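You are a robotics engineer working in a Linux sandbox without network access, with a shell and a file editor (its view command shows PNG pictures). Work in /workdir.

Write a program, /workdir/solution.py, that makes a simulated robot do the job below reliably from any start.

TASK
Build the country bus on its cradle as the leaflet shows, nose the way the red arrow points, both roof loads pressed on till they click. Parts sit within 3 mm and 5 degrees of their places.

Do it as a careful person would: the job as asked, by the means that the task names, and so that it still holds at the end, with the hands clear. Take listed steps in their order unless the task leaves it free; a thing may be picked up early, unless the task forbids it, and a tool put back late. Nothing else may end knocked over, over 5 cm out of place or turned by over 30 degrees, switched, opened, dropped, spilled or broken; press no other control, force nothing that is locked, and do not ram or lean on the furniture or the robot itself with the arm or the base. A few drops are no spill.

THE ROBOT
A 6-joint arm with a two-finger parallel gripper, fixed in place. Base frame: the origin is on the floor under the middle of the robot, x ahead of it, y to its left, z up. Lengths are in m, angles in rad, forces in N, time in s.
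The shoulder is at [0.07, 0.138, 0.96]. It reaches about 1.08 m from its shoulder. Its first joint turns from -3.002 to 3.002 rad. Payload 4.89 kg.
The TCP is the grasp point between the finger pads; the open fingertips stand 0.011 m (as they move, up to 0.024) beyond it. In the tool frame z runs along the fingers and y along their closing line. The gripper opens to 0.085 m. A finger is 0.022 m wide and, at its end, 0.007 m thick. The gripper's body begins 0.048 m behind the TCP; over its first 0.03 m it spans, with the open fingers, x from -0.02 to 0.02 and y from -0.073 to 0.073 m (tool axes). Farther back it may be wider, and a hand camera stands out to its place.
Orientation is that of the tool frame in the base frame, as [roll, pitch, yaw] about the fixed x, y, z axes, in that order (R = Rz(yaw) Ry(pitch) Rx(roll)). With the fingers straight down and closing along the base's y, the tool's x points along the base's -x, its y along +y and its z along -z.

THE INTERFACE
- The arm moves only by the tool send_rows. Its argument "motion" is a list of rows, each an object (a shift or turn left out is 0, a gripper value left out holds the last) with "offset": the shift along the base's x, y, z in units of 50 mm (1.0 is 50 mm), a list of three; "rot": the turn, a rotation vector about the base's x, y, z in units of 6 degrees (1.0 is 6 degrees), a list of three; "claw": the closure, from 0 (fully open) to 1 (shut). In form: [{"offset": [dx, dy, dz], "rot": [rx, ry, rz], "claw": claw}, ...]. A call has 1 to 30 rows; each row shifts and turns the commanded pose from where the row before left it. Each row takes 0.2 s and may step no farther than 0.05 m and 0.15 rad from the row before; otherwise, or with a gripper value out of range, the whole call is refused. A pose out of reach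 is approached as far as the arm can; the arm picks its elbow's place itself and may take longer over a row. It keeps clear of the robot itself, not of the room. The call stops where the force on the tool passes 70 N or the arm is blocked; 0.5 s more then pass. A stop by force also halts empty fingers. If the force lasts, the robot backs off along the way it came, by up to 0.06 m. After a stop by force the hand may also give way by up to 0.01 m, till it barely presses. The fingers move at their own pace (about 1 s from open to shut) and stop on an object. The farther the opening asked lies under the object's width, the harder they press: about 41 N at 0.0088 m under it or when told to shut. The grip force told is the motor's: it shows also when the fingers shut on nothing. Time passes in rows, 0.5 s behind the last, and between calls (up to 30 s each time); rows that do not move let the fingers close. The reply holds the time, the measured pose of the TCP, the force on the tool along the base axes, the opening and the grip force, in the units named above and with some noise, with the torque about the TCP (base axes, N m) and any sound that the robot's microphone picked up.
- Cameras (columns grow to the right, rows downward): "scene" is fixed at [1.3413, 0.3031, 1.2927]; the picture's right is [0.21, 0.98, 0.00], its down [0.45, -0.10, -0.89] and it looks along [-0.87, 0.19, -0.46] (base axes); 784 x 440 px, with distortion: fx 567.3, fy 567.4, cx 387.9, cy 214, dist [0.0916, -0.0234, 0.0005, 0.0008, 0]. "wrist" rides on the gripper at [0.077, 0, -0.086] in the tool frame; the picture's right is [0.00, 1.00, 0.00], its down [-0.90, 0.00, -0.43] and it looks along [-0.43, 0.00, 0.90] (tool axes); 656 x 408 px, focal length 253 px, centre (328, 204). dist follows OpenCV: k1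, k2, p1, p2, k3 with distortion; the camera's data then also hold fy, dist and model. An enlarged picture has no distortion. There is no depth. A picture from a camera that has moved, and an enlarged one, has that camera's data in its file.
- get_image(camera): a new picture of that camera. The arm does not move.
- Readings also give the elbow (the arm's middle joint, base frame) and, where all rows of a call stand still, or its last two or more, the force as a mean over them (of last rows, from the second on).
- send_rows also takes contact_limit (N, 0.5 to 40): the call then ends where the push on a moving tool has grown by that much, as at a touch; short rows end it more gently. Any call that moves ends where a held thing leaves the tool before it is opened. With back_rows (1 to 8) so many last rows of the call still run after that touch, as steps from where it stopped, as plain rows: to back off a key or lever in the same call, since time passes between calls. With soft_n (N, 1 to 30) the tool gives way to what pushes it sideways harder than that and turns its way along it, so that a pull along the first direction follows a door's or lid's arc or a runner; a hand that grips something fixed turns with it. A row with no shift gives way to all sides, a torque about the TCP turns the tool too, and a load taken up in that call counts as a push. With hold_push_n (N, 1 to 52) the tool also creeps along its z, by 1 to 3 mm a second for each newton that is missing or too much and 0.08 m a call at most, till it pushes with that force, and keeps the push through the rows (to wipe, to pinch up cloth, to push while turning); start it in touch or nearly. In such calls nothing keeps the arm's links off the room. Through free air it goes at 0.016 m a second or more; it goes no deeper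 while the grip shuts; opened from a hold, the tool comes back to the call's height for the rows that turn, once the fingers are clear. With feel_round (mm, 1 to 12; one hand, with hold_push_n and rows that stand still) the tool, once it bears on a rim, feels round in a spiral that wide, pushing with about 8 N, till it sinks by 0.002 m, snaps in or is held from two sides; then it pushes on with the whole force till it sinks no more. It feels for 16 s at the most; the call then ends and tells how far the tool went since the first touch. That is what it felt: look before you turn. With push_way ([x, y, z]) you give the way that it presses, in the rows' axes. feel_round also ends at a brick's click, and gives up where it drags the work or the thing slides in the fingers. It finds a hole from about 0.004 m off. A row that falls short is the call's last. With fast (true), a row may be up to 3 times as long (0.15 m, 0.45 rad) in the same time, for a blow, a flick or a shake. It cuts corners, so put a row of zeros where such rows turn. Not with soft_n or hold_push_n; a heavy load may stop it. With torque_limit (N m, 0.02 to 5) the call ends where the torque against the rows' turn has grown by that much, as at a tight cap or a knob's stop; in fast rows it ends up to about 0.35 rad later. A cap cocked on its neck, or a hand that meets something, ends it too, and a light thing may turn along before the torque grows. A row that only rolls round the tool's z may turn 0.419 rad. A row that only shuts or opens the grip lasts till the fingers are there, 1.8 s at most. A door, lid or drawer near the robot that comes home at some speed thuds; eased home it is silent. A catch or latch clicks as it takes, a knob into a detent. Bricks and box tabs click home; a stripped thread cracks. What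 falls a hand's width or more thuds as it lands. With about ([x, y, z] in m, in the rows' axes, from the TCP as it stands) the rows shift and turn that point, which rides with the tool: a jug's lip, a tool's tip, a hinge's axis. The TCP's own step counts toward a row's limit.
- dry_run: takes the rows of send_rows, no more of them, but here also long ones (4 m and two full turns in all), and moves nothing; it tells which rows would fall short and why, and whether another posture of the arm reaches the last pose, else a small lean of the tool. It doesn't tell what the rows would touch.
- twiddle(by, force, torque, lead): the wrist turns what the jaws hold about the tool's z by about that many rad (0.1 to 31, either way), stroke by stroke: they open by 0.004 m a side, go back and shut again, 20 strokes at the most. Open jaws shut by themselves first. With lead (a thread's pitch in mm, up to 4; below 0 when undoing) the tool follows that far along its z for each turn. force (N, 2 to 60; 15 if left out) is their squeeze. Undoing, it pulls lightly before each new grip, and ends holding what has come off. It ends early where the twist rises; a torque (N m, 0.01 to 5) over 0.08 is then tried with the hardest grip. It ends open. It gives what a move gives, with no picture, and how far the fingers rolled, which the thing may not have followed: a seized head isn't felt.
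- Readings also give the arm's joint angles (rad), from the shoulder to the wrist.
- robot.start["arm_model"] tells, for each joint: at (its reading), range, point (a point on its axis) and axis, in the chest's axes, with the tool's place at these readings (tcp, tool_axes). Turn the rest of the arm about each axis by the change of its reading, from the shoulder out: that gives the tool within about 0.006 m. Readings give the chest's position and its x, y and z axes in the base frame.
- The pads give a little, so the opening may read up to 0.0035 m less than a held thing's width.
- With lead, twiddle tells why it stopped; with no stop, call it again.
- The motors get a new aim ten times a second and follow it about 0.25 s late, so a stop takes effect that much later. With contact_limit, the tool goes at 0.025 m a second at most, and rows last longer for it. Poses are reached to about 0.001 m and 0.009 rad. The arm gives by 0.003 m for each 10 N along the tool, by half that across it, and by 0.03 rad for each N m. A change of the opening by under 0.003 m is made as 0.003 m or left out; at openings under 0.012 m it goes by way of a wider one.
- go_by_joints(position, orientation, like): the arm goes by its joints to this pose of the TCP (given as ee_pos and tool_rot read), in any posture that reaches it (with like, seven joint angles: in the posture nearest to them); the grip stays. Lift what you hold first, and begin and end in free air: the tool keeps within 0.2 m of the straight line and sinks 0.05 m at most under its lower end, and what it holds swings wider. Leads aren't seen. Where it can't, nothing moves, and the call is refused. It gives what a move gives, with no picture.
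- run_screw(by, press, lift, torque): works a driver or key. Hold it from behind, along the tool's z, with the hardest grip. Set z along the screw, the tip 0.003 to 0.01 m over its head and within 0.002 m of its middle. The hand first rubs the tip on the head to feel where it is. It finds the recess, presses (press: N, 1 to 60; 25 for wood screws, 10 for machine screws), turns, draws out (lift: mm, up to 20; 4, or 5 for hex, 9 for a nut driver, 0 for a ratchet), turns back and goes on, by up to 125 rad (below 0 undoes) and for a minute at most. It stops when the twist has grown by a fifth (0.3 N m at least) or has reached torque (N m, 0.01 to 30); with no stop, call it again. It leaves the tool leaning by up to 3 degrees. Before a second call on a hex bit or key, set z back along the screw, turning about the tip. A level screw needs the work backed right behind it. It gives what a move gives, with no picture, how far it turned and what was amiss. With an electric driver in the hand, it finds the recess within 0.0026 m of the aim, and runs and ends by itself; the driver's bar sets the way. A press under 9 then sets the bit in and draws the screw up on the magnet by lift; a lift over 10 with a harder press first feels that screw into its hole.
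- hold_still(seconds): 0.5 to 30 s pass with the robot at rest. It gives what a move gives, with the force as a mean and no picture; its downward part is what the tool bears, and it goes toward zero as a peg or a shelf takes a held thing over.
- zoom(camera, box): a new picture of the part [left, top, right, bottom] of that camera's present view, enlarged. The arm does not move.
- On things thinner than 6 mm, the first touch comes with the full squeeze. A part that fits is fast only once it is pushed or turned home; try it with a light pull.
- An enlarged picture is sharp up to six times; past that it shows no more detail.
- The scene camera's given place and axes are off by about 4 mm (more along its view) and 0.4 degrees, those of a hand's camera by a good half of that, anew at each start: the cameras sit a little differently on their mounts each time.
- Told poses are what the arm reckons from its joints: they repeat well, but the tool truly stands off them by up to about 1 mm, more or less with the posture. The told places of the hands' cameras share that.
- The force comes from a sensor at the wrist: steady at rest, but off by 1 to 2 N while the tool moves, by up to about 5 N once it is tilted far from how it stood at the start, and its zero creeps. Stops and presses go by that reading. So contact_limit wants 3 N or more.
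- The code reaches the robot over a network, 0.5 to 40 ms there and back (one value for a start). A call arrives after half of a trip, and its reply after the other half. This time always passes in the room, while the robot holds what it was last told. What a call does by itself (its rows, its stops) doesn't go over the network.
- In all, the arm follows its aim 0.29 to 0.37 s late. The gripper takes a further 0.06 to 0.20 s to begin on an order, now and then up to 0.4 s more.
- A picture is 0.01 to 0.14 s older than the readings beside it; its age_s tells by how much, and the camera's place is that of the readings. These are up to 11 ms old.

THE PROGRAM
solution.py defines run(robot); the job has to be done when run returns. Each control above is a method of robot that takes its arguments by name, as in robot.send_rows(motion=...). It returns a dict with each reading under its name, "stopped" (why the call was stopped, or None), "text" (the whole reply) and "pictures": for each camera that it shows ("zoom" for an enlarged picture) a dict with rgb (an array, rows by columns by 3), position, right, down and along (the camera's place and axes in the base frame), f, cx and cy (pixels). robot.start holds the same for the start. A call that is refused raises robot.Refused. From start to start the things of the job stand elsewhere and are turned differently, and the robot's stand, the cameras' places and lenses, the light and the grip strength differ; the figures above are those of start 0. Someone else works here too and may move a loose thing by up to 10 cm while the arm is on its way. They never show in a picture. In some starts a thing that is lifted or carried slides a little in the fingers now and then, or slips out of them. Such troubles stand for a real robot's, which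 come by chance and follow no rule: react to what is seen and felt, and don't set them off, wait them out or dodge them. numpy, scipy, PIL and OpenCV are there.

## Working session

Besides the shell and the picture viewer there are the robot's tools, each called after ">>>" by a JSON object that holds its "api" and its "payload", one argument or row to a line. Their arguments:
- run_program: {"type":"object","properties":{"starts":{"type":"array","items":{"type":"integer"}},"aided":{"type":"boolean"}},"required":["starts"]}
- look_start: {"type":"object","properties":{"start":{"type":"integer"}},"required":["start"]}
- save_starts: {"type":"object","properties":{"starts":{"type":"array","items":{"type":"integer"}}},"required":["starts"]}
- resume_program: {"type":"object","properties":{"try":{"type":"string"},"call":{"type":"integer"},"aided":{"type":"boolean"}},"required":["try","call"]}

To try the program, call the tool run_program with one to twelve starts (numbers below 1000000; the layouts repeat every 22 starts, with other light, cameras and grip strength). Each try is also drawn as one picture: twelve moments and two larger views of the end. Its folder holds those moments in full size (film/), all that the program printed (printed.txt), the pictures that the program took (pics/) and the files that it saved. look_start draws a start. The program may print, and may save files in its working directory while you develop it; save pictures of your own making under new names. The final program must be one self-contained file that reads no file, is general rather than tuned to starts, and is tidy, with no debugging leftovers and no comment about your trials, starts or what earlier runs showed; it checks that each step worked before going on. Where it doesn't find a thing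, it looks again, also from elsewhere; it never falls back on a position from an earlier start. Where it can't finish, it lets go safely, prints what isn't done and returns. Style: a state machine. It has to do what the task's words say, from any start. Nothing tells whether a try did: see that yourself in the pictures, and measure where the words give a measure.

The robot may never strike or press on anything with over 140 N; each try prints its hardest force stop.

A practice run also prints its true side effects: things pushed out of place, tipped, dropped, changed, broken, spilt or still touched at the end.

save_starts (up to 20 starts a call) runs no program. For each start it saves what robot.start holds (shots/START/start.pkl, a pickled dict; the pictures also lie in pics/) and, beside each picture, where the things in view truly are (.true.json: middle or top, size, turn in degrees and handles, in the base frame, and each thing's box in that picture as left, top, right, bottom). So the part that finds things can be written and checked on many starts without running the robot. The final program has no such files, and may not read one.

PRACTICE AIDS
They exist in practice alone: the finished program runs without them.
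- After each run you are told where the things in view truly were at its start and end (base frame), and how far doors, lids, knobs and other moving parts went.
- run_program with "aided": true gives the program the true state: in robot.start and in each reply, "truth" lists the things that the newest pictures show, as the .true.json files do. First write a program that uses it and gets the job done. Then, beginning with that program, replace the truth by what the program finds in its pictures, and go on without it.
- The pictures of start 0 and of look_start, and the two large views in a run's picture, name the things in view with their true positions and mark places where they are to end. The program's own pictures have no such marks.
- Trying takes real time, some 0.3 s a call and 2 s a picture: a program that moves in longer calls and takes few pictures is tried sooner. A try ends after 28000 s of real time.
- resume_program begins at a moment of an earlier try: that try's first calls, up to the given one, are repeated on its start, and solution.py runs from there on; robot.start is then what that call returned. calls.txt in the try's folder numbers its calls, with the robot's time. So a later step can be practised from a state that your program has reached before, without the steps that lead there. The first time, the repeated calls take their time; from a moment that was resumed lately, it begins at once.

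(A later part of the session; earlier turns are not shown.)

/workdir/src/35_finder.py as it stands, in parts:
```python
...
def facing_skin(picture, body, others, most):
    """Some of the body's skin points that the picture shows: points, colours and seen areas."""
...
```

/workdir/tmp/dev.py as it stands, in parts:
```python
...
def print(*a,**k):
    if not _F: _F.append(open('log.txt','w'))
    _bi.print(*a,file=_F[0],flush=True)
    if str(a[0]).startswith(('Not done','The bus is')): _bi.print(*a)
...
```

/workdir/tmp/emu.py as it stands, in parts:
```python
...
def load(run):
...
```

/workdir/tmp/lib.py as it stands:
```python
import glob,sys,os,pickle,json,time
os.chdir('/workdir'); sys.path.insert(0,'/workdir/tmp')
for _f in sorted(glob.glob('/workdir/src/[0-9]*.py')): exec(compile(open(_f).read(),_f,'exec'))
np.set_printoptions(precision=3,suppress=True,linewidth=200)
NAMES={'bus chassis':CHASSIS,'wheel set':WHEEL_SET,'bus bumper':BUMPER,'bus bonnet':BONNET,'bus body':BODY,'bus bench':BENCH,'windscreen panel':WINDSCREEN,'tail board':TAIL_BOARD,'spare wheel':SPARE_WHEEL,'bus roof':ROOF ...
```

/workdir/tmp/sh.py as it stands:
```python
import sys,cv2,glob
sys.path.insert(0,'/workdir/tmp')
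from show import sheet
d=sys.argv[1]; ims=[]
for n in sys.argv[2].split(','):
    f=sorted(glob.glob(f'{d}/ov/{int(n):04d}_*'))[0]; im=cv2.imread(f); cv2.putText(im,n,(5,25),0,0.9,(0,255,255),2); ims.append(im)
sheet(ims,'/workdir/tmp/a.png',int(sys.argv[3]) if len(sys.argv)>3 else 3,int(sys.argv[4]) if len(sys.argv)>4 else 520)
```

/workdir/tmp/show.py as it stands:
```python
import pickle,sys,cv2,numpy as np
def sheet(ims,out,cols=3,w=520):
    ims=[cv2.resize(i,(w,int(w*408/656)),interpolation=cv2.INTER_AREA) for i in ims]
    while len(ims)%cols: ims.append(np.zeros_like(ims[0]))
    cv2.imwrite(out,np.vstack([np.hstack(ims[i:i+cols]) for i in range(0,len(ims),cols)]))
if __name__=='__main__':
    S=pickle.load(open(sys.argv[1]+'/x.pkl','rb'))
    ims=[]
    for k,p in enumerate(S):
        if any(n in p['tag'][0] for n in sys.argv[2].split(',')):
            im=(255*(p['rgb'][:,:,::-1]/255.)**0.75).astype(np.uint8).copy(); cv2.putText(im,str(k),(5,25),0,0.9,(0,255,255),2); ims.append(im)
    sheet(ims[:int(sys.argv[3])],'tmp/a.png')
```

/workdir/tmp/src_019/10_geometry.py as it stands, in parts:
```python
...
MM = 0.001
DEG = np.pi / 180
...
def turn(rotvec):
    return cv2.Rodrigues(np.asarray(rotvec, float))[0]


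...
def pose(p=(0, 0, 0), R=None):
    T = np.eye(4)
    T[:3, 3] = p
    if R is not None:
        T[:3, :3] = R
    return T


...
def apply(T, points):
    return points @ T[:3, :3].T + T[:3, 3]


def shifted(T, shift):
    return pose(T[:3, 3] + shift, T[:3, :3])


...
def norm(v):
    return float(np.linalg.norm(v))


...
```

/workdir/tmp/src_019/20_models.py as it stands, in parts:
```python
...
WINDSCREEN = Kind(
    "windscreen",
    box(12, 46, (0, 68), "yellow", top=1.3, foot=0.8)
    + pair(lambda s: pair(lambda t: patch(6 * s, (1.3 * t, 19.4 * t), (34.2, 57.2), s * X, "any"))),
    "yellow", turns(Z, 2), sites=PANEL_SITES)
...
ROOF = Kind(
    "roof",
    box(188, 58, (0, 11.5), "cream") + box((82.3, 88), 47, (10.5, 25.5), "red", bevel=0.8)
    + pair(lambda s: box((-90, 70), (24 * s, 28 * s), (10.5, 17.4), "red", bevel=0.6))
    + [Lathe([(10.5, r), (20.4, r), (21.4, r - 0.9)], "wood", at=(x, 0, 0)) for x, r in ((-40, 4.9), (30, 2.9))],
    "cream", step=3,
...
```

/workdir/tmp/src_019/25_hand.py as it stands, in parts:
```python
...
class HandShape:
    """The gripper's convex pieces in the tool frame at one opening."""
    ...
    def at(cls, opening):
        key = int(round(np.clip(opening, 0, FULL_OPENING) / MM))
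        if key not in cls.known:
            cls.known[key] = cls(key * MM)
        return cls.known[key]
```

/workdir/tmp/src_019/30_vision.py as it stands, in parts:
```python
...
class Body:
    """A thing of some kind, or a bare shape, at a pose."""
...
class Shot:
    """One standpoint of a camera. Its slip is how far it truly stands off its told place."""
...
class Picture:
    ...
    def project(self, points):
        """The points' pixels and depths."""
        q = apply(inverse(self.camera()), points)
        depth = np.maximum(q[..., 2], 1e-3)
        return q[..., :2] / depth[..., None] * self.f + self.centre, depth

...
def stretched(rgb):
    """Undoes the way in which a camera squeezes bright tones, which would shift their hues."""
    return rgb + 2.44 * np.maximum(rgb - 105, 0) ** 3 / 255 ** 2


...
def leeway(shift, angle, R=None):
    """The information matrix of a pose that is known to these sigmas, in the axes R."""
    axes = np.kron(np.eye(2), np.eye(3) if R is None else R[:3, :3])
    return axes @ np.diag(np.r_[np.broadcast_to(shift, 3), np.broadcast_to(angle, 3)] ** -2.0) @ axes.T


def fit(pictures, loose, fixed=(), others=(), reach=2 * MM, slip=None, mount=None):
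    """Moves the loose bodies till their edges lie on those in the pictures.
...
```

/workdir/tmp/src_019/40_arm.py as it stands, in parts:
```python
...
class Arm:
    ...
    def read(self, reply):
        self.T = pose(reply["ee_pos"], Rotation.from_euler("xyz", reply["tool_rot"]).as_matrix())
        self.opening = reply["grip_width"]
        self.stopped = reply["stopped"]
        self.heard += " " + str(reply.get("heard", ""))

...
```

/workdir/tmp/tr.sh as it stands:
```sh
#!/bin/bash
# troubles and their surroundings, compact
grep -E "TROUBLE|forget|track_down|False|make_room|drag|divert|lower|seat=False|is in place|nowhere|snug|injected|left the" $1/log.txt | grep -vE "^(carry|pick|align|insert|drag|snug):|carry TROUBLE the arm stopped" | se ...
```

```bash
cd /workdir && sed -n 1,40p tmp/emu.py; cat > tmp/t28.py <<'EOF'
exec(open('/workdir/tmp/lib.py').read())
def grey_any(rgb):
    f=rgb.astype(np.float32); g=f.mean(2)
    sm=cv2.blur(f,(7,7)); rough=cv2.blur(np.abs(cv2.GaussianBlur(g,(0,0),1.2)-cv2.blur(g,(9,9))),(9,9))/(sm.mean(2)+10)
    ok=(rough<np.percentile(rough[sm.mean(2)>50],35))&(sm.mean(2)>50)
    px=sm[ok]; ch=np.log(px)-np.log(px).mean(1,keepdims=True)
    c=np.median(ch,0); return np.median(px[np.linalg.norm(ch-c,axis=1)<0.08],0)
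def truth(s):
    B=[]
    for t in json.load(open(f'shots/{s}/pics/000_wrist.true.json'))['things']:
        k=NAMES.get(t['name'])
        if k and abs(t['tilt'])<5:
            T=pose(R=turn(Z*t['yaw']*DEG)); c=(k.model.corners.min(0)+k.model.corners.max(0))/2
            B.append(Body(k,shifted(T,np.array(t['centre'])-apply(T,c))))
    return B
out={}
for s in sorted(map(int,os.listdir('shots'))):
    st=pickle.load(open(f'shots/{s}/start.pkl','rb')); T=pose(st["ee_pos"], Rotation.from_euler("xyz", st["tool_rot"]).as_matrix())
    p=Picture(st['pictures']['wrist'],Shot(None,[Body(HandShape.at(0.085),T)])); g=grey_any(p.rgb); B=truth(s)
    fit([p],{},B,reach=4*MM,slip=leeway(3*MM,0.3*DEG)); C={}
    for b in B:
        pts,cols,ar=facing_skin(p,b,B,600)
        if not len(pts): continue
        px=p.project(pts)[0].astype(int); raw=p.rgb[px[:,1],px[:,0]]
        for c in set(cols)&{'red','orange','cream','blue','yellow','green','tan'}:
            if (cols==c).sum()>30 and not (b.kind is ROOF and c=='red') and not(b.kind is not WINDSCREEN and c=='yellow'): C.setdefault(c,[]).append(raw[cols==c])
    out[s]=(g,{c:np.median(np.vstack(v),0) for c,v in C.items()})
pickle.dump(out,open('tmp/paints.pkl','wb'))
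EOF
OMP_NUM_THREADS=1 python3 tmp/t28.py; cat > tmp/t29.py <<'EOF'
exec(open('/workdir/tmp/lib.py').read())
out=pickle.load(open('tmp/paints.pkl','rb'))
hs=lambda v:cv2.cvtColor(np.float32(v)[None,None],cv2.COLOR_RGB2HSV)[0,0,:2]
A=lambda c,g:stretched(c)/stretched(g)
Bm=lambda c,g:stretched(c*g.mean()/g)/stretched(g.mean())
Cm=lambda c,g:stretched(c*146/g)/stretched(146.)
for col in 'red orange cream blue yellow green tan'.split():
    for name,M in(('A',A),('B',Bm),('C',Cm)):
        v={s:hs(M(C[col],g)) for s,(g,C) in out.items() if col in C}
        for s in v: v[s][0]=(v[s][0]+60)%360-60
        V=np.array([x for s,x in v.items() if s not in(132,1011,1013)])
        print(col,name,len(V),'h',np.percentile(V[:,0],[5,50,95]).round(1),'s',np.percentile(V[:,1],[5,50,95]).round(2),{s:v[s].round(2).tolist() for s in(132,1011,1013,1061,1045,1031) if s in v})
EOF
python3 tmp/t29.py | sed 's/\([0-9]\.[0-9][0-9]\)[0-9]*/\1/g'
```

```text
exec(open('/workdir/tmp/lib.py').read())
from show import sheet
RUNS=sorted(glob.glob('runs/01[12]_start*'))
G=pickle.load(open('tmp/gt.pkl','rb')); K={k.name:k for k in KIT+[RACK,CRADLE]}
def load(run):
    D=pickle.load(open(run+'/x.pkl','rb')); mount=G[run][0].copy(); shots=[]
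    for d in D[1:]:
        s=Shot(mount,[Body(HandShape.at(d['opening']),d['T'])]); s.T=d['T']; s.wide=Picture(d['wide'],s); s.raw=d['wide']; s.big=None
        if d['tiles']:
            t=[]
            for b,p in d['tiles']:
                w=d['wide']['rgb'][int(b[1]):int(b[3]),int(b[0]):int(b[2])]
                t.append((p['rgb']*(w.reshape(-1,3).mean(0)/p['rgb'].reshape(-1,3).mean(0))).clip(0,255).astype(np.uint8))
            s.big=np.vstack([np.hstack(t[:3]),np.hstack(t[3:])])
        shots.append(s)
    return D,shots,[Body(K[n],T) for n,T in G[run][1]]
def ezoom(s,place,half):
    px,z=s.wide.project(place); h=max(half*s.wide.f/z,34)*3; w=h*1.3
    l,t=int(max(0,px[0]*3-w)),int(max(0,px[1]*3-h)); r,b=int(min(1968,px[0]*3+w)),int(min(816,px[1]*3+h))
    p=Picture(dict(s.raw,rgb=s.big[t:b,l:r],f=760.,cx=984.-l,cy=612.-t),s); p.grey=s.wide.grey; return p
def overlay(pic,bodies,others=(),flip=False):
    im=(255*(pic.rgb[:,:,::-1]/255.)**0.75).astype(np.uint8).copy()
    for b in bodies:
        m=Match(pic,b,others,MM)
        if not m.count: continue
        for u,f in zip(pic.project(m.points)[0]-0.5,m.found()): cv2.circle(im,tuple(int(round(a*8)) for a in u),7,(0,255,0) if f>0.4 else (0,0,255),-1,cv2.LINE_AA,3)
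    return im[::-1,::-1].copy() if flip else im
red A 70 h [ 2.   3.9 14.4] s [0.42 0.58 0.73] {132: [7.67, 0.61], 1045: [3.19, 0.58]}
red B 70 h [ 2.2  4.2 14.3] s [0.42 0.58 0.73] {132: [2.76, 0.56], 1045: [4.32, 0.60]}
red C 70 h [ 2.3  4.2 14.3] s [0.4  0.57 0.73] {132: [2.92, 0.56], 1045: [5.28, 0.55]}
orange A 89 h [15.6 18.8 21.1] s [0.49 0.64 0.74] {1011: [18.71, 0.62], 1013: [19.69, 0.56], 1061: [18.34, 0.63], 1045: [18.17, 0.62], 1031: [17.29, 0.64]}
orange B 89 h [15.7 18.8 21.2] s [0.49 0.65 0.74] {1011: [17.45, 0.64], 1013: [18.25, 0.62], 1061: [18.29, 0.64], 1045: [18.32, 0.63], 1031: [17.29, 0.64]}
orange C 89 h [15.7 18.8 21.2] s [0.49 0.65 0.74] {1011: [17.45, 0.64], 1013: [18.57, 0.62], 1061: [18.29, 0.64], 1045: [18.42, 0.63], 1031: [17.29, 0.64]}
cream A 60 h [30.1 34.7 38.6] s [0.17 0.22 0.28] {132: [106.66, 0.15], 1045: [30.40, 0.25]}
cream B 60 h [29.5 35.3 40.9] s [0.14 0.21 0.28] {132: [31.62, 0.34], 1045: [31.82, 0.27]}
cream C 60 h [29.6 35.3 40.9] s [0.14 0.22 0.28] {132: [31.81, 0.33], 1045: [33.61, 0.21]}
blue A 49 h [217.8 223.3 227.5] s [0.34 0.46 0.56] {1011: [218.80, 0.37], 1013: [222.58, 0.49], 1061: [224.16, 0.43], 1045: [224.89, 0.44], 1031: [223.88, 0.51]}
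blue B 49 h [217.4 223.4 228.6] s [0.32 0.46 0.55] {1011: [222.19, 0.33], 1013: [228.83, 0.38], 1061: [224.49, 0.40], 1045: [225.11, 0.41], 1031: [223.86, 0.51]}
blue C 49 h [217.4 223.4 228.6] s [0.32 0.46 0.55] {1011: [222.19, 0.33], 1013: [228.83, 0.38], 1061: [224.49, 0.40], 1045: [225.11, 0.41], 1031: [223.86, 0.51]}
yellow A 66 h [33.1 36.  38.3] s [0.53 0.61 0.72] {1011: [41.04, 0.51], 1013: [44.36, 0.50], 1061: [37.18, 0.66], 1045: [36.56, 0.54], 1031: [35.68, 0.60]}
yellow B 66 h [33.  35.9 38.4] s [0.54 0.62 0.72] {1011: [37.75, 0.55], 1013: [38.56, 0.56], 1061: [36.59, 0.67], 1045: [36.16, 0.56], 1031: [35.68, 0.60]}
yellow C 66 h [33.  36.  38.5] s [0.54 0.62 0.72] {1011: [37.77, 0.55], 1013: [39.18, 0.56], 1061: [36.74, 0.66], 1045: [37.20, 0.55], 1031: [35.68, 0.60]}
green A 65 h [ 99.5 112.4 127.4] s [0.21 0.32 0.4 ] {1011: [104.87, 0.46], 1013: [121.90, 0.34], 1061: [117.69, 0.20], 1045: [125.37, 0.25], 1031: [125.25, 0.31]}
green B 65 h [ 99.1 111.6 128.9] s [0.21 0.32 0.4 ] {1011: [99.20, 0.47], 1013: [102.45, 0.36], 1061: [110.87, 0.20], 1045: [116.26, 0.25], 1031: [125.12, 0.31]}
green C 65 h [ 99.1 111.6 128.9] s [0.21 0.32 0.4 ] {1011: [99.20, 0.47], 1013: [102.45, 0.36], 1061: [110.87, 0.20], 1045: [116.26, 0.25], 1031: [125.12, 0.31]}
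tan A 59 h [27.3 30.6 39.6] s [0.25 0.38 0.41] {1011: [32.97, 0.37], 1013: [34.95, 0.33], 1061: [34.11, 0.31], 1031: [33.43, 0.37]}
tan B 59 h [27.2 30.7 38.5] s [0.24 0.38 0.42] {1011: [30.31, 0.40], 1013: [30.37, 0.40], 1061: [33.47, 0.34], 1031: [33.45, 0.37]}
tan C 59 h [27.2 30.8 38.5] s [0.24 0.38 0.42] {1011: [30.37, 0.40], 1013: [31.35, 0.38], 1061: [33.52, 0.34], 1031: [33.31, 0.37]}
```

```bash
cd /workdir && bash tmp/tr.sh runs/020_start131 170 | head -70; grep -h "forget" runs/01[3-9]_*/log.txt runs/020*/log.txt | sed 's/.*forget //; s/ \[.*//' | sort | uniq -c
```

```text
  OK chassis
[ 172.2 #171] stop: injected: DROP
[ 172.2 #171] forget wheel set [367.05 725.7 852.29]
[ 179.9 #182] track_down wheel set True lacks False 
  OK wheel set
  OK wheel set
  OK bumper
[ 329.9 #273] stop: injected: DROP
[ 329.9 #273] forget bonnet [270.9 739.28 845.27]
[ 334.0 #277] track_down bonnet True lacks False 
[ 353.7 #292] plan bonnet -> pick w54 c0.9+0.9+0.9 lean 30>38 open 63 seat=False
[ 391.7 #310] plan bonnet -> pick w28 c0.8+2.1+1.4 lean 45>50 open 42 seat=False
  OK bonnet
  OK body
[ 500.3 #376] stop: row 5: DROP
[ 500.3 #376] forget bench [453.6 476.68 873.21]
[ 504.3 #380] track_down bench False lacks False 
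[ 507.8 #383] plan bench -> pick w46 c1.0+1.8+2.3 lean 34>65 open 60 seat=False tip
[ 558.4 #409] stop: row 5: DROP
[ 558.4 #409] forget bench [430.08 503.08 874.04]
[ 562.5 #413] track_down bench False lacks False 
  OK bench
  OK bench
  OK bench
[ 682.2 #485] stop: injected: DROP
[ 682.2 #485] forget tail board [323.68 707.4 914.33]
[ 686.4 #489] track_down tail board True lacks False 
[ 708.5 #504] plan tail board -> pick w12 c0.1+0.0+0.0 lean 0>0 open 26 seat=False
  OK tail board
[ 786.7 #550] stop: injected: DROP
[ 786.7 #550] forget windscreen [450.7 675.41 891.09]
[ 790.8 #554] track_down windscreen True lacks False 
  OK windscreen
[ 863.9 #599] forget spare wheel [385.75 748.21 936.72]
[ 874.2 #611] track_down spare wheel False lacks False 
[ 884.1 #617] inspect spare wheel False q 0.60 [374.67 653.94 875.41] up [-0.06 0.93 0.36] 
[ 884.1 #617] forget spare wheel [374.67 653.94 875.41]
[ 904.6 #635] inspect spare wheel False q 0.29 [369.8 635.53 863.34] up [-0.13 0.99 0.03] 
[ 933.7 #655] inspect spare wheel False q 0.28 [296.42 757.09 768.64] up [0.44 0.89 0.04] 
[ 944.9 #664] track_down spare wheel False lacks False 
[ 985.1 #681] align spare wheel -> divert 
[ 985.1 #681] divert spare wheel -> carry 
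[1024.6 #702] stop: row 4: DROP
[1024.6 #702] forget spare wheel [237.31 506.9 868.47]
[1029.1 #707] track_down spare wheel False lacks False 
[1076.6 #735] inspect spare wheel False q 0.02 [256.78 676.53 834.4 ] up [0. 0.87 0.49] 
[1076.6 #735] forget spare wheel [256.78 676.53 834.4 ]
[1109.2 #763] track_down spare wheel False lacks False 
[1474.6 #1062] track_down spare wheel False lacks True 
[1484.8 #1072] track_down spare wheel True lacks False 
[1616.4 #1169] track_down spare wheel False lacks True 
     50 bench
      7 body
     13 bonnet
     17 bumper
     14 chassis
      5 churn
      5 roof
      4 sack
     31 spare wheel
     10 tail board
     20 wheel set
      7 windscreen
```

```bash
cd /workdir && cat src/50_planner.py src/25_hand.py
```

```text
# ---------------------------------------------------------------- keeping clear

AMPLE = 20 * MM
LINK_RADIUS = 52 * MM
EASY_REACH = 0.6


class Obstacles:
    """The table's level and points on all that stands on it, each with a margin to keep from it."""

    def __init__(self, chain, table, points, margins):
        self.chain, self.table = chain, table
        self.points, self.margins = points.astype(np.float32), margins.astype(np.float32)
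        self.tree = cKDTree(points)

    def near(self, place):
        """Those that can matter to a hand at that place."""
        keep = np.linalg.norm((self.points - place)[:, :2], axis=1) < 0.5
        return Obstacles(self.chain, self.table, self.points[keep], self.margins[keep])

    def gap(self, T, opening, load=None):
        """The room round the arm, the hand and a solid that it holds, up to what is ample."""
        return self.tightest(T, opening, load)[0]

    def tightest(self, T, opening, load=None):
        """The gap, and the point that is nearest to the hand if that is what sets it."""
        hand, links = HandShape.at(opening), self.chain.solve(T)[2]
        corners = hand.corners if load is None else np.vstack([hand.corners, load.corners])
        bones = np.linspace(links[:-1], links[1:], 9).reshape(-1, 3)
        room = min(AMPLE, (corners @ T[2, :3]).min() + T[2, 3] - self.table - 1.5 * MM,
                   min(bones[:, 2].min() - self.table, self.tree.query(bones, distance_upper_bound=0.1)[0].min()) - LINK_RADIUS)
        if room < 0:
            return room, None
        local = (self.points - T[:3, 3].astype(np.float32)) @ T[:3, :3].astype(np.float32)
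        close = np.flatnonzero(inside(local, corners.min(0), corners.max(0)))
        local, culprit = local[close], None
        folded = np.c_[local[:, 0], np.abs(local[:, 1]), local[:, 2]]
        for solid, points in [(solid, folded) for solid in hand.half] + ([(load, local)] if load else []):
            which = np.flatnonzero(inside(points, solid.low, solid.high))
            gaps = solid.depth(points[which]) - self.margins[close[which]]
            if gaps.min(initial=room) < room:
                room, culprit = gaps.min(), self.points[close[which[np.argmin(gaps)]]]
        return room, culprit

    def blocks_view(self, eye, target, spare):
        """Whether something stands on the line of sight, up to the spare distance from its end."""
        line = np.linspace(eye, target + unit(eye - target) * spare, 40)
        return self.tree.query(line, distance_upper_bound=0.01)[0].min() < 6 * MM


def inside(points, low, high, margin=AMPLE + 5 * MM):
    """Which of the points are within the margin of the box."""
    result = np.ones(len(points), bool)
    for k in (2, 0, 1):
        result &= np.abs(points[:, k] - (low[k] + high[k]) / 2) < (high[k] - low[k]) / 2 + margin
    return result


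def transit(obstacles, start, end, opening, load=None):
    """The lowest clear path that rises from the start, swings over and comes down on the end.

    A long one stays high enough to pass over a loose part that is not where it is thought to be.
    """
    chain, spare = obstacles.chain, 10 * MM if load is None else 18 * MM
    if norm((end - start)[:2, 3]) > 50 * MM:
        obstacles = copy.copy(obstacles)
        obstacles.table += 40 * MM

    def within_reach(T):
        outward = unit((T[:3, 3] - chain.base) * [1, 1, 0])
        tries = np.array([shifted(T, outward * k * 3 * MM) for k in sorted(range(-50, 25), key=abs)])
        return tries[np.argmax(chain.reaches(tries))]

    least_slack = min(0.04, chain.solve(start)[1] - 0.02)
    for height in min(start[2, 3], end[2, 3]) + np.array([0, 15, 30, 45, 60, 80, 100, 130, 170, 220, 300]) * MM:
        ends = [shifted(T, Z * max(0.0, height - T[2, 3])) for T in (start, end)]
        path = [within_reach(T) for T in [ends[0]] + chain.arc(*ends)]
        if chain.solve(np.array(path))[1].min() > least_slack and all(obstacles.gap(T, opening, load) > spare for T in path):
            return path + [end]
    raise NoWay("there is no clear way for the arm")


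def way_out(T):
    """The direction, as nearly up as can be, in which open fingers slide off what is between them."""
    return unit(Z - T[:3, 1] * T[2, 1])


def hover(obstacles, T, way, opening, load=None):
    """The nearest pose that way from T with room to spare all round."""
    for rise in np.arange(0, 0.2, 5 * MM):
        if obstacles.gap(shifted(T, way * rise), opening, load) > (12 * MM if load is None else 18 * MM):
            return shifted(T, way * rise)
    raise NoWay("there is no room over the place")


def fingertips_on(obstacles, now, point, way):
    """A clear tool pose in which the closed fingertips touch the point, to push it that way."""
    downward = way[2] < -0.5
    ahead = unit((point - obstacles.chain.base) * [1, 1, 0]) if downward else way
    corners = np.array(list(itertools.product((-11 * MM, 11 * MM), (-7 * MM, 7 * MM), [tip_reach(0)])))
    for lean in np.array([0, 8, 16, 24, 36, 48] if downward else [25, 15, 35, 8, 45]) * DEG:
        axes = [turn(np.cross(ahead, Z) * lean) @ turn(Z * (np.arctan2(ahead[1], ahead[0]) + yaw * DEG)) @ DOWN
                for yaw in range(0, 360, 15 if downward else 45)]
        for R in sorted(axes, key=lambda R: norm(rotvec(R @ now[:3, :3].T))):
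            tips = corners @ R.T
            T = pose(point - tips[tips @ way > (tips @ way).max() - 3.5 * MM].mean(0), R)
            ends = np.array([T, shifted(T, -15 * MM * way), shifted(T, 40 * MM * Z - 15 * MM * way)])
            if obstacles.chain.solve(ends)[1].min() > 0.1 and min(obstacles.gap(end, 0) for end in ends) > 3 * MM:
                return T
    raise NoWay("there is no clear way to press there")


def way_into_the_open(obstacles, tool, cloud, length):
    """The level shift of that length which frees a thing most, with the tool riding on it."""
    walls = cKDTree(obstacles.points[obstacles.points[:, 2] > cloud[:, 2].min() + 3 * MM])

    def merit(shift):
        room = [min(walls.query(cloud[::5] + shift * share)[0].min(), length) for share in (0.2, 0.5, 1)]
        return sum(room) - 0.5 * abs(norm((tool[:3, 3] + shift - obstacles.chain.base)[:2]) - EASY_REACH)

    for shift in sorted((T[:3, 0] * length for T in turns(Z, 16)), key=merit, reverse=True):
        path = [shifted(tool, shift * share) for share in (0.3, 0.6, 1)]
        if all(obstacles.chain.reaches(T) and obstacles.gap(T, 0) > 0 for T in path):
            return shift
    raise NoWay("there is no way into the open")


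SIGHT = turn(-Y * 10 * DEG) @ Z


def viewpoint(obstacles, now, opening, target, distance, wanted, size, lengthwise=np.zeros(3)):
    """A clear tool pose from which the camera sees the target, near one of the wanted directions.

    The picture's long side is laid lengthwise where that is given.
    """
    options = []
    for yaw, lean, share in itertools.product(range(0, 360, 15), (-35, -20, -10, 0, 10, 20, 30, 40), (1, 1.25, 1.6)):
        R = turn(Z * yaw * DEG) @ turn(-Y * lean * DEG) @ DOWN
        cost = np.arccos((np.array(wanted) @ R @ SIGHT).max().clip(-1, 1)) * 4 + abs(lean) / 60 + 2 * (share - 1)
        cost += norm(np.cross(R[:, 1], lengthwise))
        options.append((cost, pose(target - R @ (SIGHT * distance * share + LENS[:3, 3]), R)))
    costs, poses = (np.array(column) for column in zip(*options))
    joints, slack, _ = obstacles.chain.solve(poses)
    costs += 0.3 * np.abs(joints[:, 5] - obstacles.chain.solve(now)[0][5]) + 2 * np.maximum(0.3 - slack, 0)
    for k in np.argsort(costs):
        T = poses[k]
        if slack[k] > 0.1 and obstacles.gap(T, opening) > 15 * MM \
                and not obstacles.blocks_view(apply(T, LENS[:3, 3]), target, size):
            return T
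    raise NoWay("there is no clear place to look from")


# ---------------------------------------------------------------- choosing grips

def openings_for(width):
    return [max(width + spare * MM, 14 * MM) for spare in (14, 9, 5)]


class Grips:
    """Tool poses in a thing's own frame, with the width that each takes and a cost."""
    known = {}

    def __init__(self, kind, poses, widths, costs):
        self.kind, self.poses, self.widths = kind, np.array(poses), np.array(widths)
        self.costs, self.spares = np.array(costs, np.float32), {}

    @classmethod
    def of(cls, kind):
        if kind not in cls.known:
            cls.known[kind] = cls(kind, *zip(*(grip for site in kind.sites for grip in cls._at_site(kind, site))))
        return cls.known[kind]

    @classmethod
    def as_held(cls, kind, in_hand, width):
        """The one grip in which the thing is held now."""
        grips = cls(kind, [inverse(in_hand)], [width], [0.0])
        grips.spares[0] = openings_for(width)
        return grips

    @staticmethod
    def _at_site(kind, site):
        at, width, y = np.array(site.at) * MM, site.width * MM, site.axis
        grid = np.array(list(itertools.product(np.arange(-39, 40, 2) * MM, repeat=2))) @ [np.roll(y, 1), np.roll(y, 2)]
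        solid = [kind.model.colour_at(at + grid + s * y * (width / 2 - 0.8 * MM)) != "" for s in (-1, 1)]
        face, rows = grid[solid[0] & solid[1]], []
        spare = np.zeros((1, 3))
        if site.curved:
            across = np.cross(unit(rotvec(kind.twins[1])), y)
            spare = np.array([across, -across]) * 3.5 * MM
            face = face - np.outer(face @ across, across)
        for angle in range(0, 360, 10):
            z = turn(y * angle * DEG) @ np.roll(y, 1)
            x = np.cross(y, z)
            for bite, side in itertools.product((10, 7, 4, 2, -1), (0, -4, 4, -8, 8)):
                points = (face + spare[:, None]) / MM
                area = 4 * np.sum(((np.abs(points @ x - side) < 11) & (np.abs(points @ z - bite + 18) < 18)).all(0))
                tcp = at + x * side * MM + z * (bite * MM - tip_reach(width))
                rows += [(pose(tcp, np.array([s * x, s * y, z]).T), area, abs(side) / 20 + (10 - bite) / 30) for s in (-1, 1)]
        best = min(250, max(area for _, area, _ in rows))
        return [(T, width, site.cost + cost + 2 * max(0, 1 - area / best) ** 2)
                for T, area, cost in rows if area > 0.18 * best]

    def clears(self, T, opening):
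        """Whether the hand, at that pose in the thing's frame, is clear of the thing."""
        local = apply(inverse(T), self.kind.model.cloud)
        local[:, 1] = np.abs(local[:, 1])
        return all(solid.depth(local[inside(local, solid.low, solid.high, MM)]).min(initial=1) > 0.7 * MM
                   for solid in HandShape.at(opening).half)

    def openings(self, grip):
        """The openings, widest first, with which the hand gets round the thing for that grip."""
        if grip not in self.spares:
            T, width = self.poses[grip], self.widths[grip]
            closes = self.clears(T, width + 3 * MM)
            self.spares[grip] = [opening for opening in openings_for(width) if closes and self.clears(T, opening)]
            if not self.spares[grip]:
                self.costs[grip] = np.inf
        return self.spares[grip]


class Stance:
    """A pose in which a thing is taken or left, and the cost of each grip of it there.

    The costs begin as bounds from reach and lean alone; settle adds the check for room.
    A thing that is left on an edge falls into another stance, its sequel.
    """

    def __init__(self, grips, T, obstacles, standoff=np.zeros(3), cost=0.0, sequel=None):
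        self.grips, self.T, self.obstacles, self.standoff, self.cost = grips, T, obstacles, standoff, cost
        self.frames, self.opening, self.sequel = T @ grips.kind.twins, {}, sequel or self
        x, y, z = (self.frames[:, 2, :3] @ grips.poses[:, :3, k].T for k in range(3))
        height = self.frames[:, 2, :] @ grips.poses[:, :, 3].T - obstacles.table
        tips = height + z * tip_reach(grips.widths) - 11 * MM * np.abs(x) - (grips.widths / 2 + 9 * MM) * np.abs(y)
        housing = height - 72 * MM * z + np.minimum(112 * MM * x, -54 * MM * x)
        twin, grip = np.nonzero((z < -0.15) & (np.abs(y) < 0.88) & (tips > 1.5 * MM) & (housing > 5 * MM))
        tools = self.frames[twin] @ grips.poses[grip]
        lifted = tools + pose(standoff + Z * 40 * MM) - np.eye(4)
        slack = np.minimum(obstacles.chain.solve(tools)[1], obstacles.chain.solve(lifted)[1])
        lean = np.arccos(-z[twin, grip].clip(-1, 1))
        self.costs = np.full(z.shape, np.inf, np.float32)
        self.costs[twin, grip] = np.where(
            slack > 0.06, 0.5 * (lean / (30 * DEG)) ** 2 + 6 * y[twin, grip] ** 2 + 3 * np.maximum(0.3 - slack, 0), np.inf)
        self.best = self.costs.min(0)

    def shun(self, failures):
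        """Makes the grips dear that put the tool much where it was when something failed."""
        for T in failures:
            tools = inverse(T) @ self.frames[:, None] @ self.grips.poses
            turned = np.arccos(((np.trace(tools[..., :3, :3], axis1=2, axis2=3) - 1) / 2).clip(-1, 1))
            self.costs += 2 * ((turned < 25 * DEG) & (np.linalg.norm(tools[..., :3, 3], axis=2) < 20 * MM))
        self.best = self.costs.min(0)
        return self

    def tool(self, grip):
        """The tool's pose and opening for a grip that has been settled."""
        twin = int(np.argmin(self.costs[:, grip]))
        return self.frames[twin] @ self.grips.poses[grip], self.opening[twin, grip]

    def settle(self, grip):
        """The grip's true cost here, found by checking its cheapest ways for room."""
        while True:
            twin = int(np.argmin(self.costs[:, grip]))
            if (twin, grip) in self.opening or np.isinf(self.costs[twin, grip]):
                self.best[grip] = self.costs[twin, grip]
                return self.best[grip]
            penalty, self.opening[twin, grip] = self._room(self.frames[twin], grip)
            self.costs[twin, grip] += penalty

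    def _room(self, frame, grip):
        """A cost for the want of room round the hand, and the opening that has the least."""
        T, width, gap = frame @ self.grips.poses[grip], self.grips.widths[grip], self.obstacles.gap
        if not self.grips.openings(grip):
            return np.inf, None
        room, culprit = self.obstacles.tightest(T, width)
        if room <= 0:
            self._rule_out(culprit)
            return np.inf, None
        room, options = min(room, gap(shifted(T, self.standoff), width)), [(np.inf, None)]
        for opening in self.grips.openings(grip):
            least = min(room, gap(T, opening))
            cost = max(0, 1 - least / (5 * MM)) ** 2 + 0.6 * max(0, 1 - (opening - width) / (14 * MM))
            above = [shifted(T, way_out(T) * rise * MM) for rise in (12, 30, 55, 80)]
            if least > 0 and cost < options[-1][0] and all(
                    gap(A, opening) > 0 and self.grips.clears(inverse(frame) @ A, opening) for A in above):
                options.append((cost, opening))
        return options[-1]

    def _rule_out(self, point):
        """Drops every grip in which the hand would stand where that point is."""
        if point is None:
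            return
        for width in np.unique(self.grips.widths):
            twin, grip = np.nonzero(np.isfinite(self.costs) & (self.grips.widths == width))
            seen = np.einsum("kij,ki->kj", self.frames[:, :3, :3], point - self.frames[:, :3, 3])[twin]
            local = np.einsum("kij,ki->kj", self.grips.poses[grip, :3, :3], seen - self.grips.poses[grip, :3, 3])
            local[:, 1] = np.abs(local[:, 1])
            hit = np.any([solid.depth(local) < 0.8 * MM for solid in HandShape.at(width).half], 0)
            self.costs[twin[hit], grip[hit]] = np.inf
        self.best = self.costs.min(0)


REGRASP_COST = 5.0


def cheapest_route(grips, start, stops, goal):
    """The cost of the cheapest way from start to goal by the stops, and its (stance, grip, stance) legs."""
    onward, via = [grips.costs + goal.best], [None]
    leave, take = np.array([stop.best for stop in stops]), np.array([stop.sequel.best for stop in stops])
    for _ in range(2 if stops else 0):
        via.append((take + onward[-1]).min(1) + [REGRASP_COST + stop.cost for stop in stops])
        onward.append(grips.costs + (leave + via[-1][:, None].astype(np.float32)).min(0))
    totals = np.array(onward) + start.best
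    hops, grip = np.unravel_index(np.argmin(totals), totals.shape)
    cost, legs = totals[hops, grip], []
    for left in range(hops, 0, -1):
        stop = stops[int(np.argmin(leave[:, grip] + via[left]))]
        legs.append((start, int(grip), stop))
        start, grip = stop.sequel, np.argmin(stop.sequel.best + onward[left - 1])
    return cost, legs + [(start, int(grip), goal)]


def best_route(grips, start, stops, goal):
    """A cheap route that has room all along, as its cost and its first leg."""
    best, patience = (np.inf, None), 0.0
    for _ in range(1500):
        cost, legs = cheapest_route(grips, start, stops, goal)
        if cost + patience >= best[0]:
            break
        cost = -REGRASP_COST
        for here, grip, there in legs:
            cost += there.settle(grip) + there.cost + REGRASP_COST
            cost += here.settle(grip) + grips.costs[grip] if np.isfinite(cost) else 0
        if cost < best[0]:
            best = cost, legs[0]
        patience += 0.005 * np.isfinite(best[0])
    return best


# ---------------------------------------------------------------- the hand's shape

FULL_OPENING = 85 * MM
LENS = pose((0.077, 0, -0.086), np.array([Y, unit(np.array([-0.903, 0, -0.43])), unit(np.array([-0.43, 0, 0.903]))]).T)


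def tip_reach(opening):
    """How far the fingertips stand beyond the TCP; they swing on 57 mm links."""
    return 24.2 * MM - 57 * MM + np.sqrt((57 * MM) ** 2 - (opening / 2 - 6 * MM) ** 2)


class HandShape:
    """The gripper's convex pieces in the tool frame at one opening."""
    known = {}

    def __init__(self, opening):
        w, e = opening / 2 / MM, tip_reach(opening) / MM
        sections = [(11, [(w, e), (w + 7, e), (w + 7, e - 38), (w, e - 38)]),
                    (8, [(w + 7, e - 5), (w + 13, e - 6), (w + 15, e - 38), (w + 7, e - 38)]),
                    (14, [(w + 1, e - 38), (w + 16, e - 33), (w + 36, e - 43), (w + 39, e - 60), (w + 1, e - 60)]),
                    (20, [(w + 1, e - 40), (w + 20, e - 40), (w + 39, e - 56), (75, -75), (75, -105), (6, -105), (6, -80)])]
        sides = [[Solid(np.array([(x, side * y, z) for x in (-half, half) for y, z in section]) * MM, "black")
                  for side in (-1, 1)] for half, section in sections]
        self.solids = [s for pair in sides for s in pair] + box(40, 50, (-105, -48), "black")
        housing = (Lathe([(-185, 41), (-78, 41)], "black").solids()
                   + box((-54, -25), 40, (-135, -72), "black")
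                   + box((25, 112), 42, (-130, -72), "black"))
        self.half = [s for s in self.solids + housing if s.high[1] > 0]
        self.corners = np.vstack([s.corners for s in self.solids + housing])
        self.centre, self.radius = np.array([0, 0, -0.05]), 0.11

    @classmethod
    def at(cls, opening):
        key = int(round(np.clip(opening, 0, FULL_OPENING) / MM))
        if key not in cls.known:
            cls.known[key] = cls(key * MM)
        return cls.known[key]
```

```bash
cd /workdir && awk '/pick spare wheel/{f=1} f' runs/020_start131/log.txt | head -75 | cut -c1-200; ls runs/020_start131/film
```

```text
[ 859.0 #597] pick spare wheel -> carry cpu 0.1 opening 30.8 of 31.8
[ 863.9 #599]    stop: injected: the held thing left the tool None F [ 0.2 -0.3  0. ] w 0.0224 
[ 863.9 #599] carry TROUBLE the arm stopped: injected: the held thing left the tool
carry: the arm stopped: injected: the held thing left the tool
[ 863.9 #599]   forget spare wheel [385.75 748.21 936.72]
[ 865.9 #600] recover spare wheel -> find cpu 0.0 
[ 874.2 #611]   track_down spare wheel False lacks False cpu 3.9
[ 884.1 #617]   inspect spare wheel False q 0.60 [374.67 653.94 875.41] up [-0.06  0.93  0.36] cpu 2.2
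[ 884.1 #617]   forget spare wheel [374.67 653.94 875.41]
[ 904.6 #635]   inspect spare wheel False q 0.29 [369.8  635.53 863.34] up [-0.13  0.99  0.03] cpu 1.9
[ 925.3 #649]   inspect spare wheel True q 0.36 [330.7  894.13 770.15] up [0.48 0.88 0.04] cpu 1.6
[ 933.7 #655]   inspect spare wheel False q 0.28 [296.42 757.09 768.64] up [0.44 0.89 0.04] cpu 1.5
[ 944.9 #664]   inspect spare wheel True q 0.72 [350.07 721.93 756.68] up [ 1. -0. -0.] cpu 0.3
[ 944.9 #664]   track_down spare wheel False lacks False cpu 18.5
[ 944.9 #664] find spare wheel -> find cpu 24.7 
[ 947.0 #667]   inspect spare wheel True q 0.76 [349.51 722.07 756.75] up [ 1. -0. -0.] cpu 0.4
[ 947.0 #667] plan spare wheel -> pick cpu 1.7 w32 c1.0+1.8+3.4 lean 30>60 open 46 seat=True
[ 968.5 #674] pick spare wheel -> carry cpu 0.2 opening 31.9 of 31.8
[ 980.6 #678]   held q 0.64 [-0.05 -0.74  0.21 -0.05  0.88  0.03] slip [ 0.29  0.11 -0.19] cpu 1.7
[ 985.1 #681]   held q 0.66 [ 0.16 -0.72  0.33 -0.02  0.95  0.01] slip [ 0.24  0.06 -0.18] cpu 1.4
[ 985.1 #681] align spare wheel -> divert cpu 3.2 
[ 985.1 #681] divert spare wheel -> carry cpu 0.4 
[ 997.5 #685]   held q 0.73 [-0.14 -0.81  0.1  -0.03  0.87  0.02] slip [ 0.05 -0.02 -0.01] cpu 0.6
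[1000.0 #688]   held q 0.71 [-0.35 -0.71  0.   -0.02  0.91  0.01] slip [-0.06 -0.12 -0.08] cpu 0.6
[1002.0 #689]    stop: row 4: touch 5.0 F [ 0.8 -0.7  2.9] w 0.0319 
[1002.0 #689] insert spare wheel -> release cpu 0.0 [-0.25 -0.57 -0.12  0.03  0.02  0.08]
[1005.4 #691] release spare wheel -> find cpu 0.0 
[1007.8 #694]   inspect spare wheel True q 0.93 [238.35 506.58 756.04] up [ 0.  1. -0.] cpu 0.3
[1007.8 #694] plan spare wheel -> pick cpu 1.3 w32 c0.8+0.3+0.9 lean 20>20 open 46 seat=True
[1022.9 #701] pick spare wheel -> carry cpu 0.2 opening 31.2 of 31.8
[1024.6 #702]    stop: row 4: the held thing left the tool None F [-0.2 -0.3  0.5] w 0.022 
[1024.6 #702] carry TROUBLE the arm stopped: stopped in row 4: the held thing left the tool; the commanded pose is now the measured one
carry: the arm stopped: stopped in row 4: the held thing left the tool; the commanded pose is now the measured one
[1024.6 #702]   forget spare wheel [237.31 506.9  868.47]
[1026.5 #703] recover spare wheel -> find cpu 0.0 
[1029.1 #707]   track_down spare wheel False lacks False cpu 0.4
[1032.3 #710]   inspect spare wheel True q 0.90 [267.7  510.85 746.63] up [1. 0. 0.] cpu 0.3
[1032.3 #710] plan spare wheel -> pick cpu 4.3 w32 c1.2+1.4+2.1 lean 40>50 open 46 seat=True
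[1047.1 #716] pick spare wheel -> carry cpu 0.1 opening 30.8 of 31.8
[1055.0 #720]   held q 0.87 [-0.13  0.03  0.11  0.   -0.02  0.  ] slip [ 0.06 -0.07 -0.03] cpu 0.9
[1058.8 #723]   held q 0.83 [ 0.03 -0.01  0.19 -0.   -0.04 -0.  ] slip [-0.01  0.   -0.01] cpu 1.1
[1064.2 #725] insert spare wheel -> release cpu 0.0 [-1.14  0.23  0.24 -0.11  0.2   0.36]
[1068.7 #729] verify spare wheel -> find cpu 0.4 [-1.41  1.24 -0.11 -0.    0.1   0.21] q 0.02
[1076.6 #735]   inspect spare wheel False q 0.02 [256.78 676.53 834.4 ] up [0.   0.87 0.49] cpu 2.1
[1076.6 #735]   forget spare wheel [256.78 676.53 834.4 ]
[1091.7 #751]   inspect spare wheel False q 0.37 [261.76 600.99 910.85] up [ 0.1   0.99 -0.  ] cpu 0.2
[1109.2 #763]   inspect spare wheel True q 0.69 [255.31 675.08 766.11] up [-0.  1.  0.] cpu 0.8
[1109.2 #763]   track_down spare wheel False lacks False cpu 10.3
[1109.2 #763] find spare wheel -> find cpu 12.4 
[1112.6 #766]   inspect spare wheel True q 0.75 [255.37 675.16 766.22] up [-0.  1.  0.] cpu 0.4
[1112.6 #766] plan spare wheel -> pick cpu 1.2 w32 c0.8+0.5+1.4 lean 30>30 open 46 seat=True
[1125.6 #772] pick spare wheel -> carry cpu 0.2 opening 31.5 of 31.8
[1128.9 #775]   held q 0.85 [-0.16 -0.47 -0.04 -0.01 -0.09 -0.01] slip [ 0.1  -0.1  -0.11] cpu 0.7
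[1132.6 #778]   held q 0.84 [ 0.03 -0.52  0.02 -0.   -0.16 -0.01] slip [ 0.13 -0.12 -0.08] cpu 0.7
[1134.7 #781]   held q 0.85 [-0.13 -0.66 -0.11 -0.   -0.14 -0.01] slip [ 0.04 -0.02 -0.13] cpu 0.6
[1138.3 #782] insert spare wheel -> release cpu 0.0 [ 1.09 -1.06  0.51  0.1   0.2  -0.09]
[1141.8 #786] verify spare wheel -> find cpu 0.4 [ 1.14 -0.61  0.48  0.    0.18 -0.07] q 0.06
[1148.6 #792]   inspect spare wheel False q 0.06 [259.32 674.68 834.99] up [-0.  1. -0.] cpu 2.1
[1148.6 #792]   forget spare wheel [259.32 674.68 834.99]
[1155.8 #802]   track_down spare wheel False lacks False cpu 2.7
[1155.8 #802] find spare wheel -> find cpu 4.8 
[1165.8 #808]   inspect spare wheel False q 0.53 [372.51 560.11 760.72] up [-0.4   0.83 -0.38] cpu 1.7
[1165.8 #808]   forget spare wheel [372.51 560.11 760.72]
[1177.7 #820]   inspect spare wheel False q 0.28 [406.02 546.42 755.91] up [ 0.    1.   -0.01] cpu 1.5
[1181.2 #826]   track_down spare wheel False lacks False cpu 6.0
[1181.2 #826] find spare wheel -> find cpu 7.7 
[1191.8 #832]   inspect spare wheel False q 0.54 [378.81 547.96 769.15] up [0.2  0.96 0.18] cpu 1.4
[1191.8 #832]   forget spare wheel [378.81 547.96 769.15]
[1203.3 #844]   inspect spare wheel False q 0.32 [404.79 547.67 755.92] up [ 0.  1. -0.] cpu 1.4
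[1206.9 #849]   track_down spare wheel False lacks False cpu 4.9
[1206.9 #849] find spare wheel -> find cpu 6.3 
[1216.6 #855]   inspect spare wheel False q 0.56 [379.71 546.08 768.68] up [ 0.19  0.95 -0.24] cpu 1.3
[1216.6 #855]   forget spare wheel [379.71 546.08 768.68]
[1228.1 #867]   inspect spare wheel False q 0.26 [404.79 547.84 755.92] up [ 0.01  1.   -0.  ] cpu 1.4
[1235.8 #873]   inspect spare wheel False q 0.23 [379.04 564.43 755.95] up [0. 1. 0.] cpu 1.3
00_0s.png
01_41s.png
02_97s.png
03_158s.png
04_235s.png
05_387s.png
06_536s.png
07_832s.png
08_976s.png
09_1142s.png
10_1411s.png
11_1619s.png
```

```bash
cd /workdir && ls runs/020_start131/ov | awk -F_ '$1>570 && $1<740' | tr '\n' ' '; python3 tmp/sh.py runs/020_start131 617,635,649,655,664,667,678,681,720 3 620; sed -n '660,684p' runs/020_start131/calls.txt | tr '\n' ';'
```

```text
0580_held_windscreen.jpg 0583_held_windscreen.jpg 0588_ver_windscreen.jpg 0591_insp_spare_wheel.jpg 0617_insp_spare_wheel.jpg 0635_insp_spare_wheel.jpg 0649_insp_spare_wheel.jpg 0655_insp_spare_wheel.jpg 0664_insp_spare_wheel.jpg 0667_insp_spare_wheel.jpg 0678_held_spare_wheel.jpg 0681_held_spare_wheel.jpg 0685_held_spare_wheel.jpg 0688_held_spare_wheel.jpg 0694_insp_spare_wheel.jpg 0710_insp_spare_wheel.jpg 0720_held_spare_wheel.jpg 0723_held_spare_wheel.jpg 0729_ver_spare_wheel.jpg 0735_insp_spare_wheel.jpg 660 940.4 s zoom;661 941.4 s zoom;662 944.9 s send_rows;663 944.9 s get_image;664 944.9 s zoom;665 947.0 s send_rows;666 947.0 s get_image;667 947.0 s zoom;668 956.5 s send_rows;669 960.0 s send_rows;670 960.0 s get_image;671 960.1 s zoom;672 965.3 s send_rows;673 966.8 s send_rows;674 968.5 s send_rows;675 975.5 s send_rows;676 980.6 s send_rows;677 980.7 s get_image;678 980.7 s zoom;679 985.1 s send_rows;680 985.1 s get_image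;681 985.1 s zoom;682 994.0 s send_rows;683 997.5 s send_rows;684 997.5 s get_image;
```

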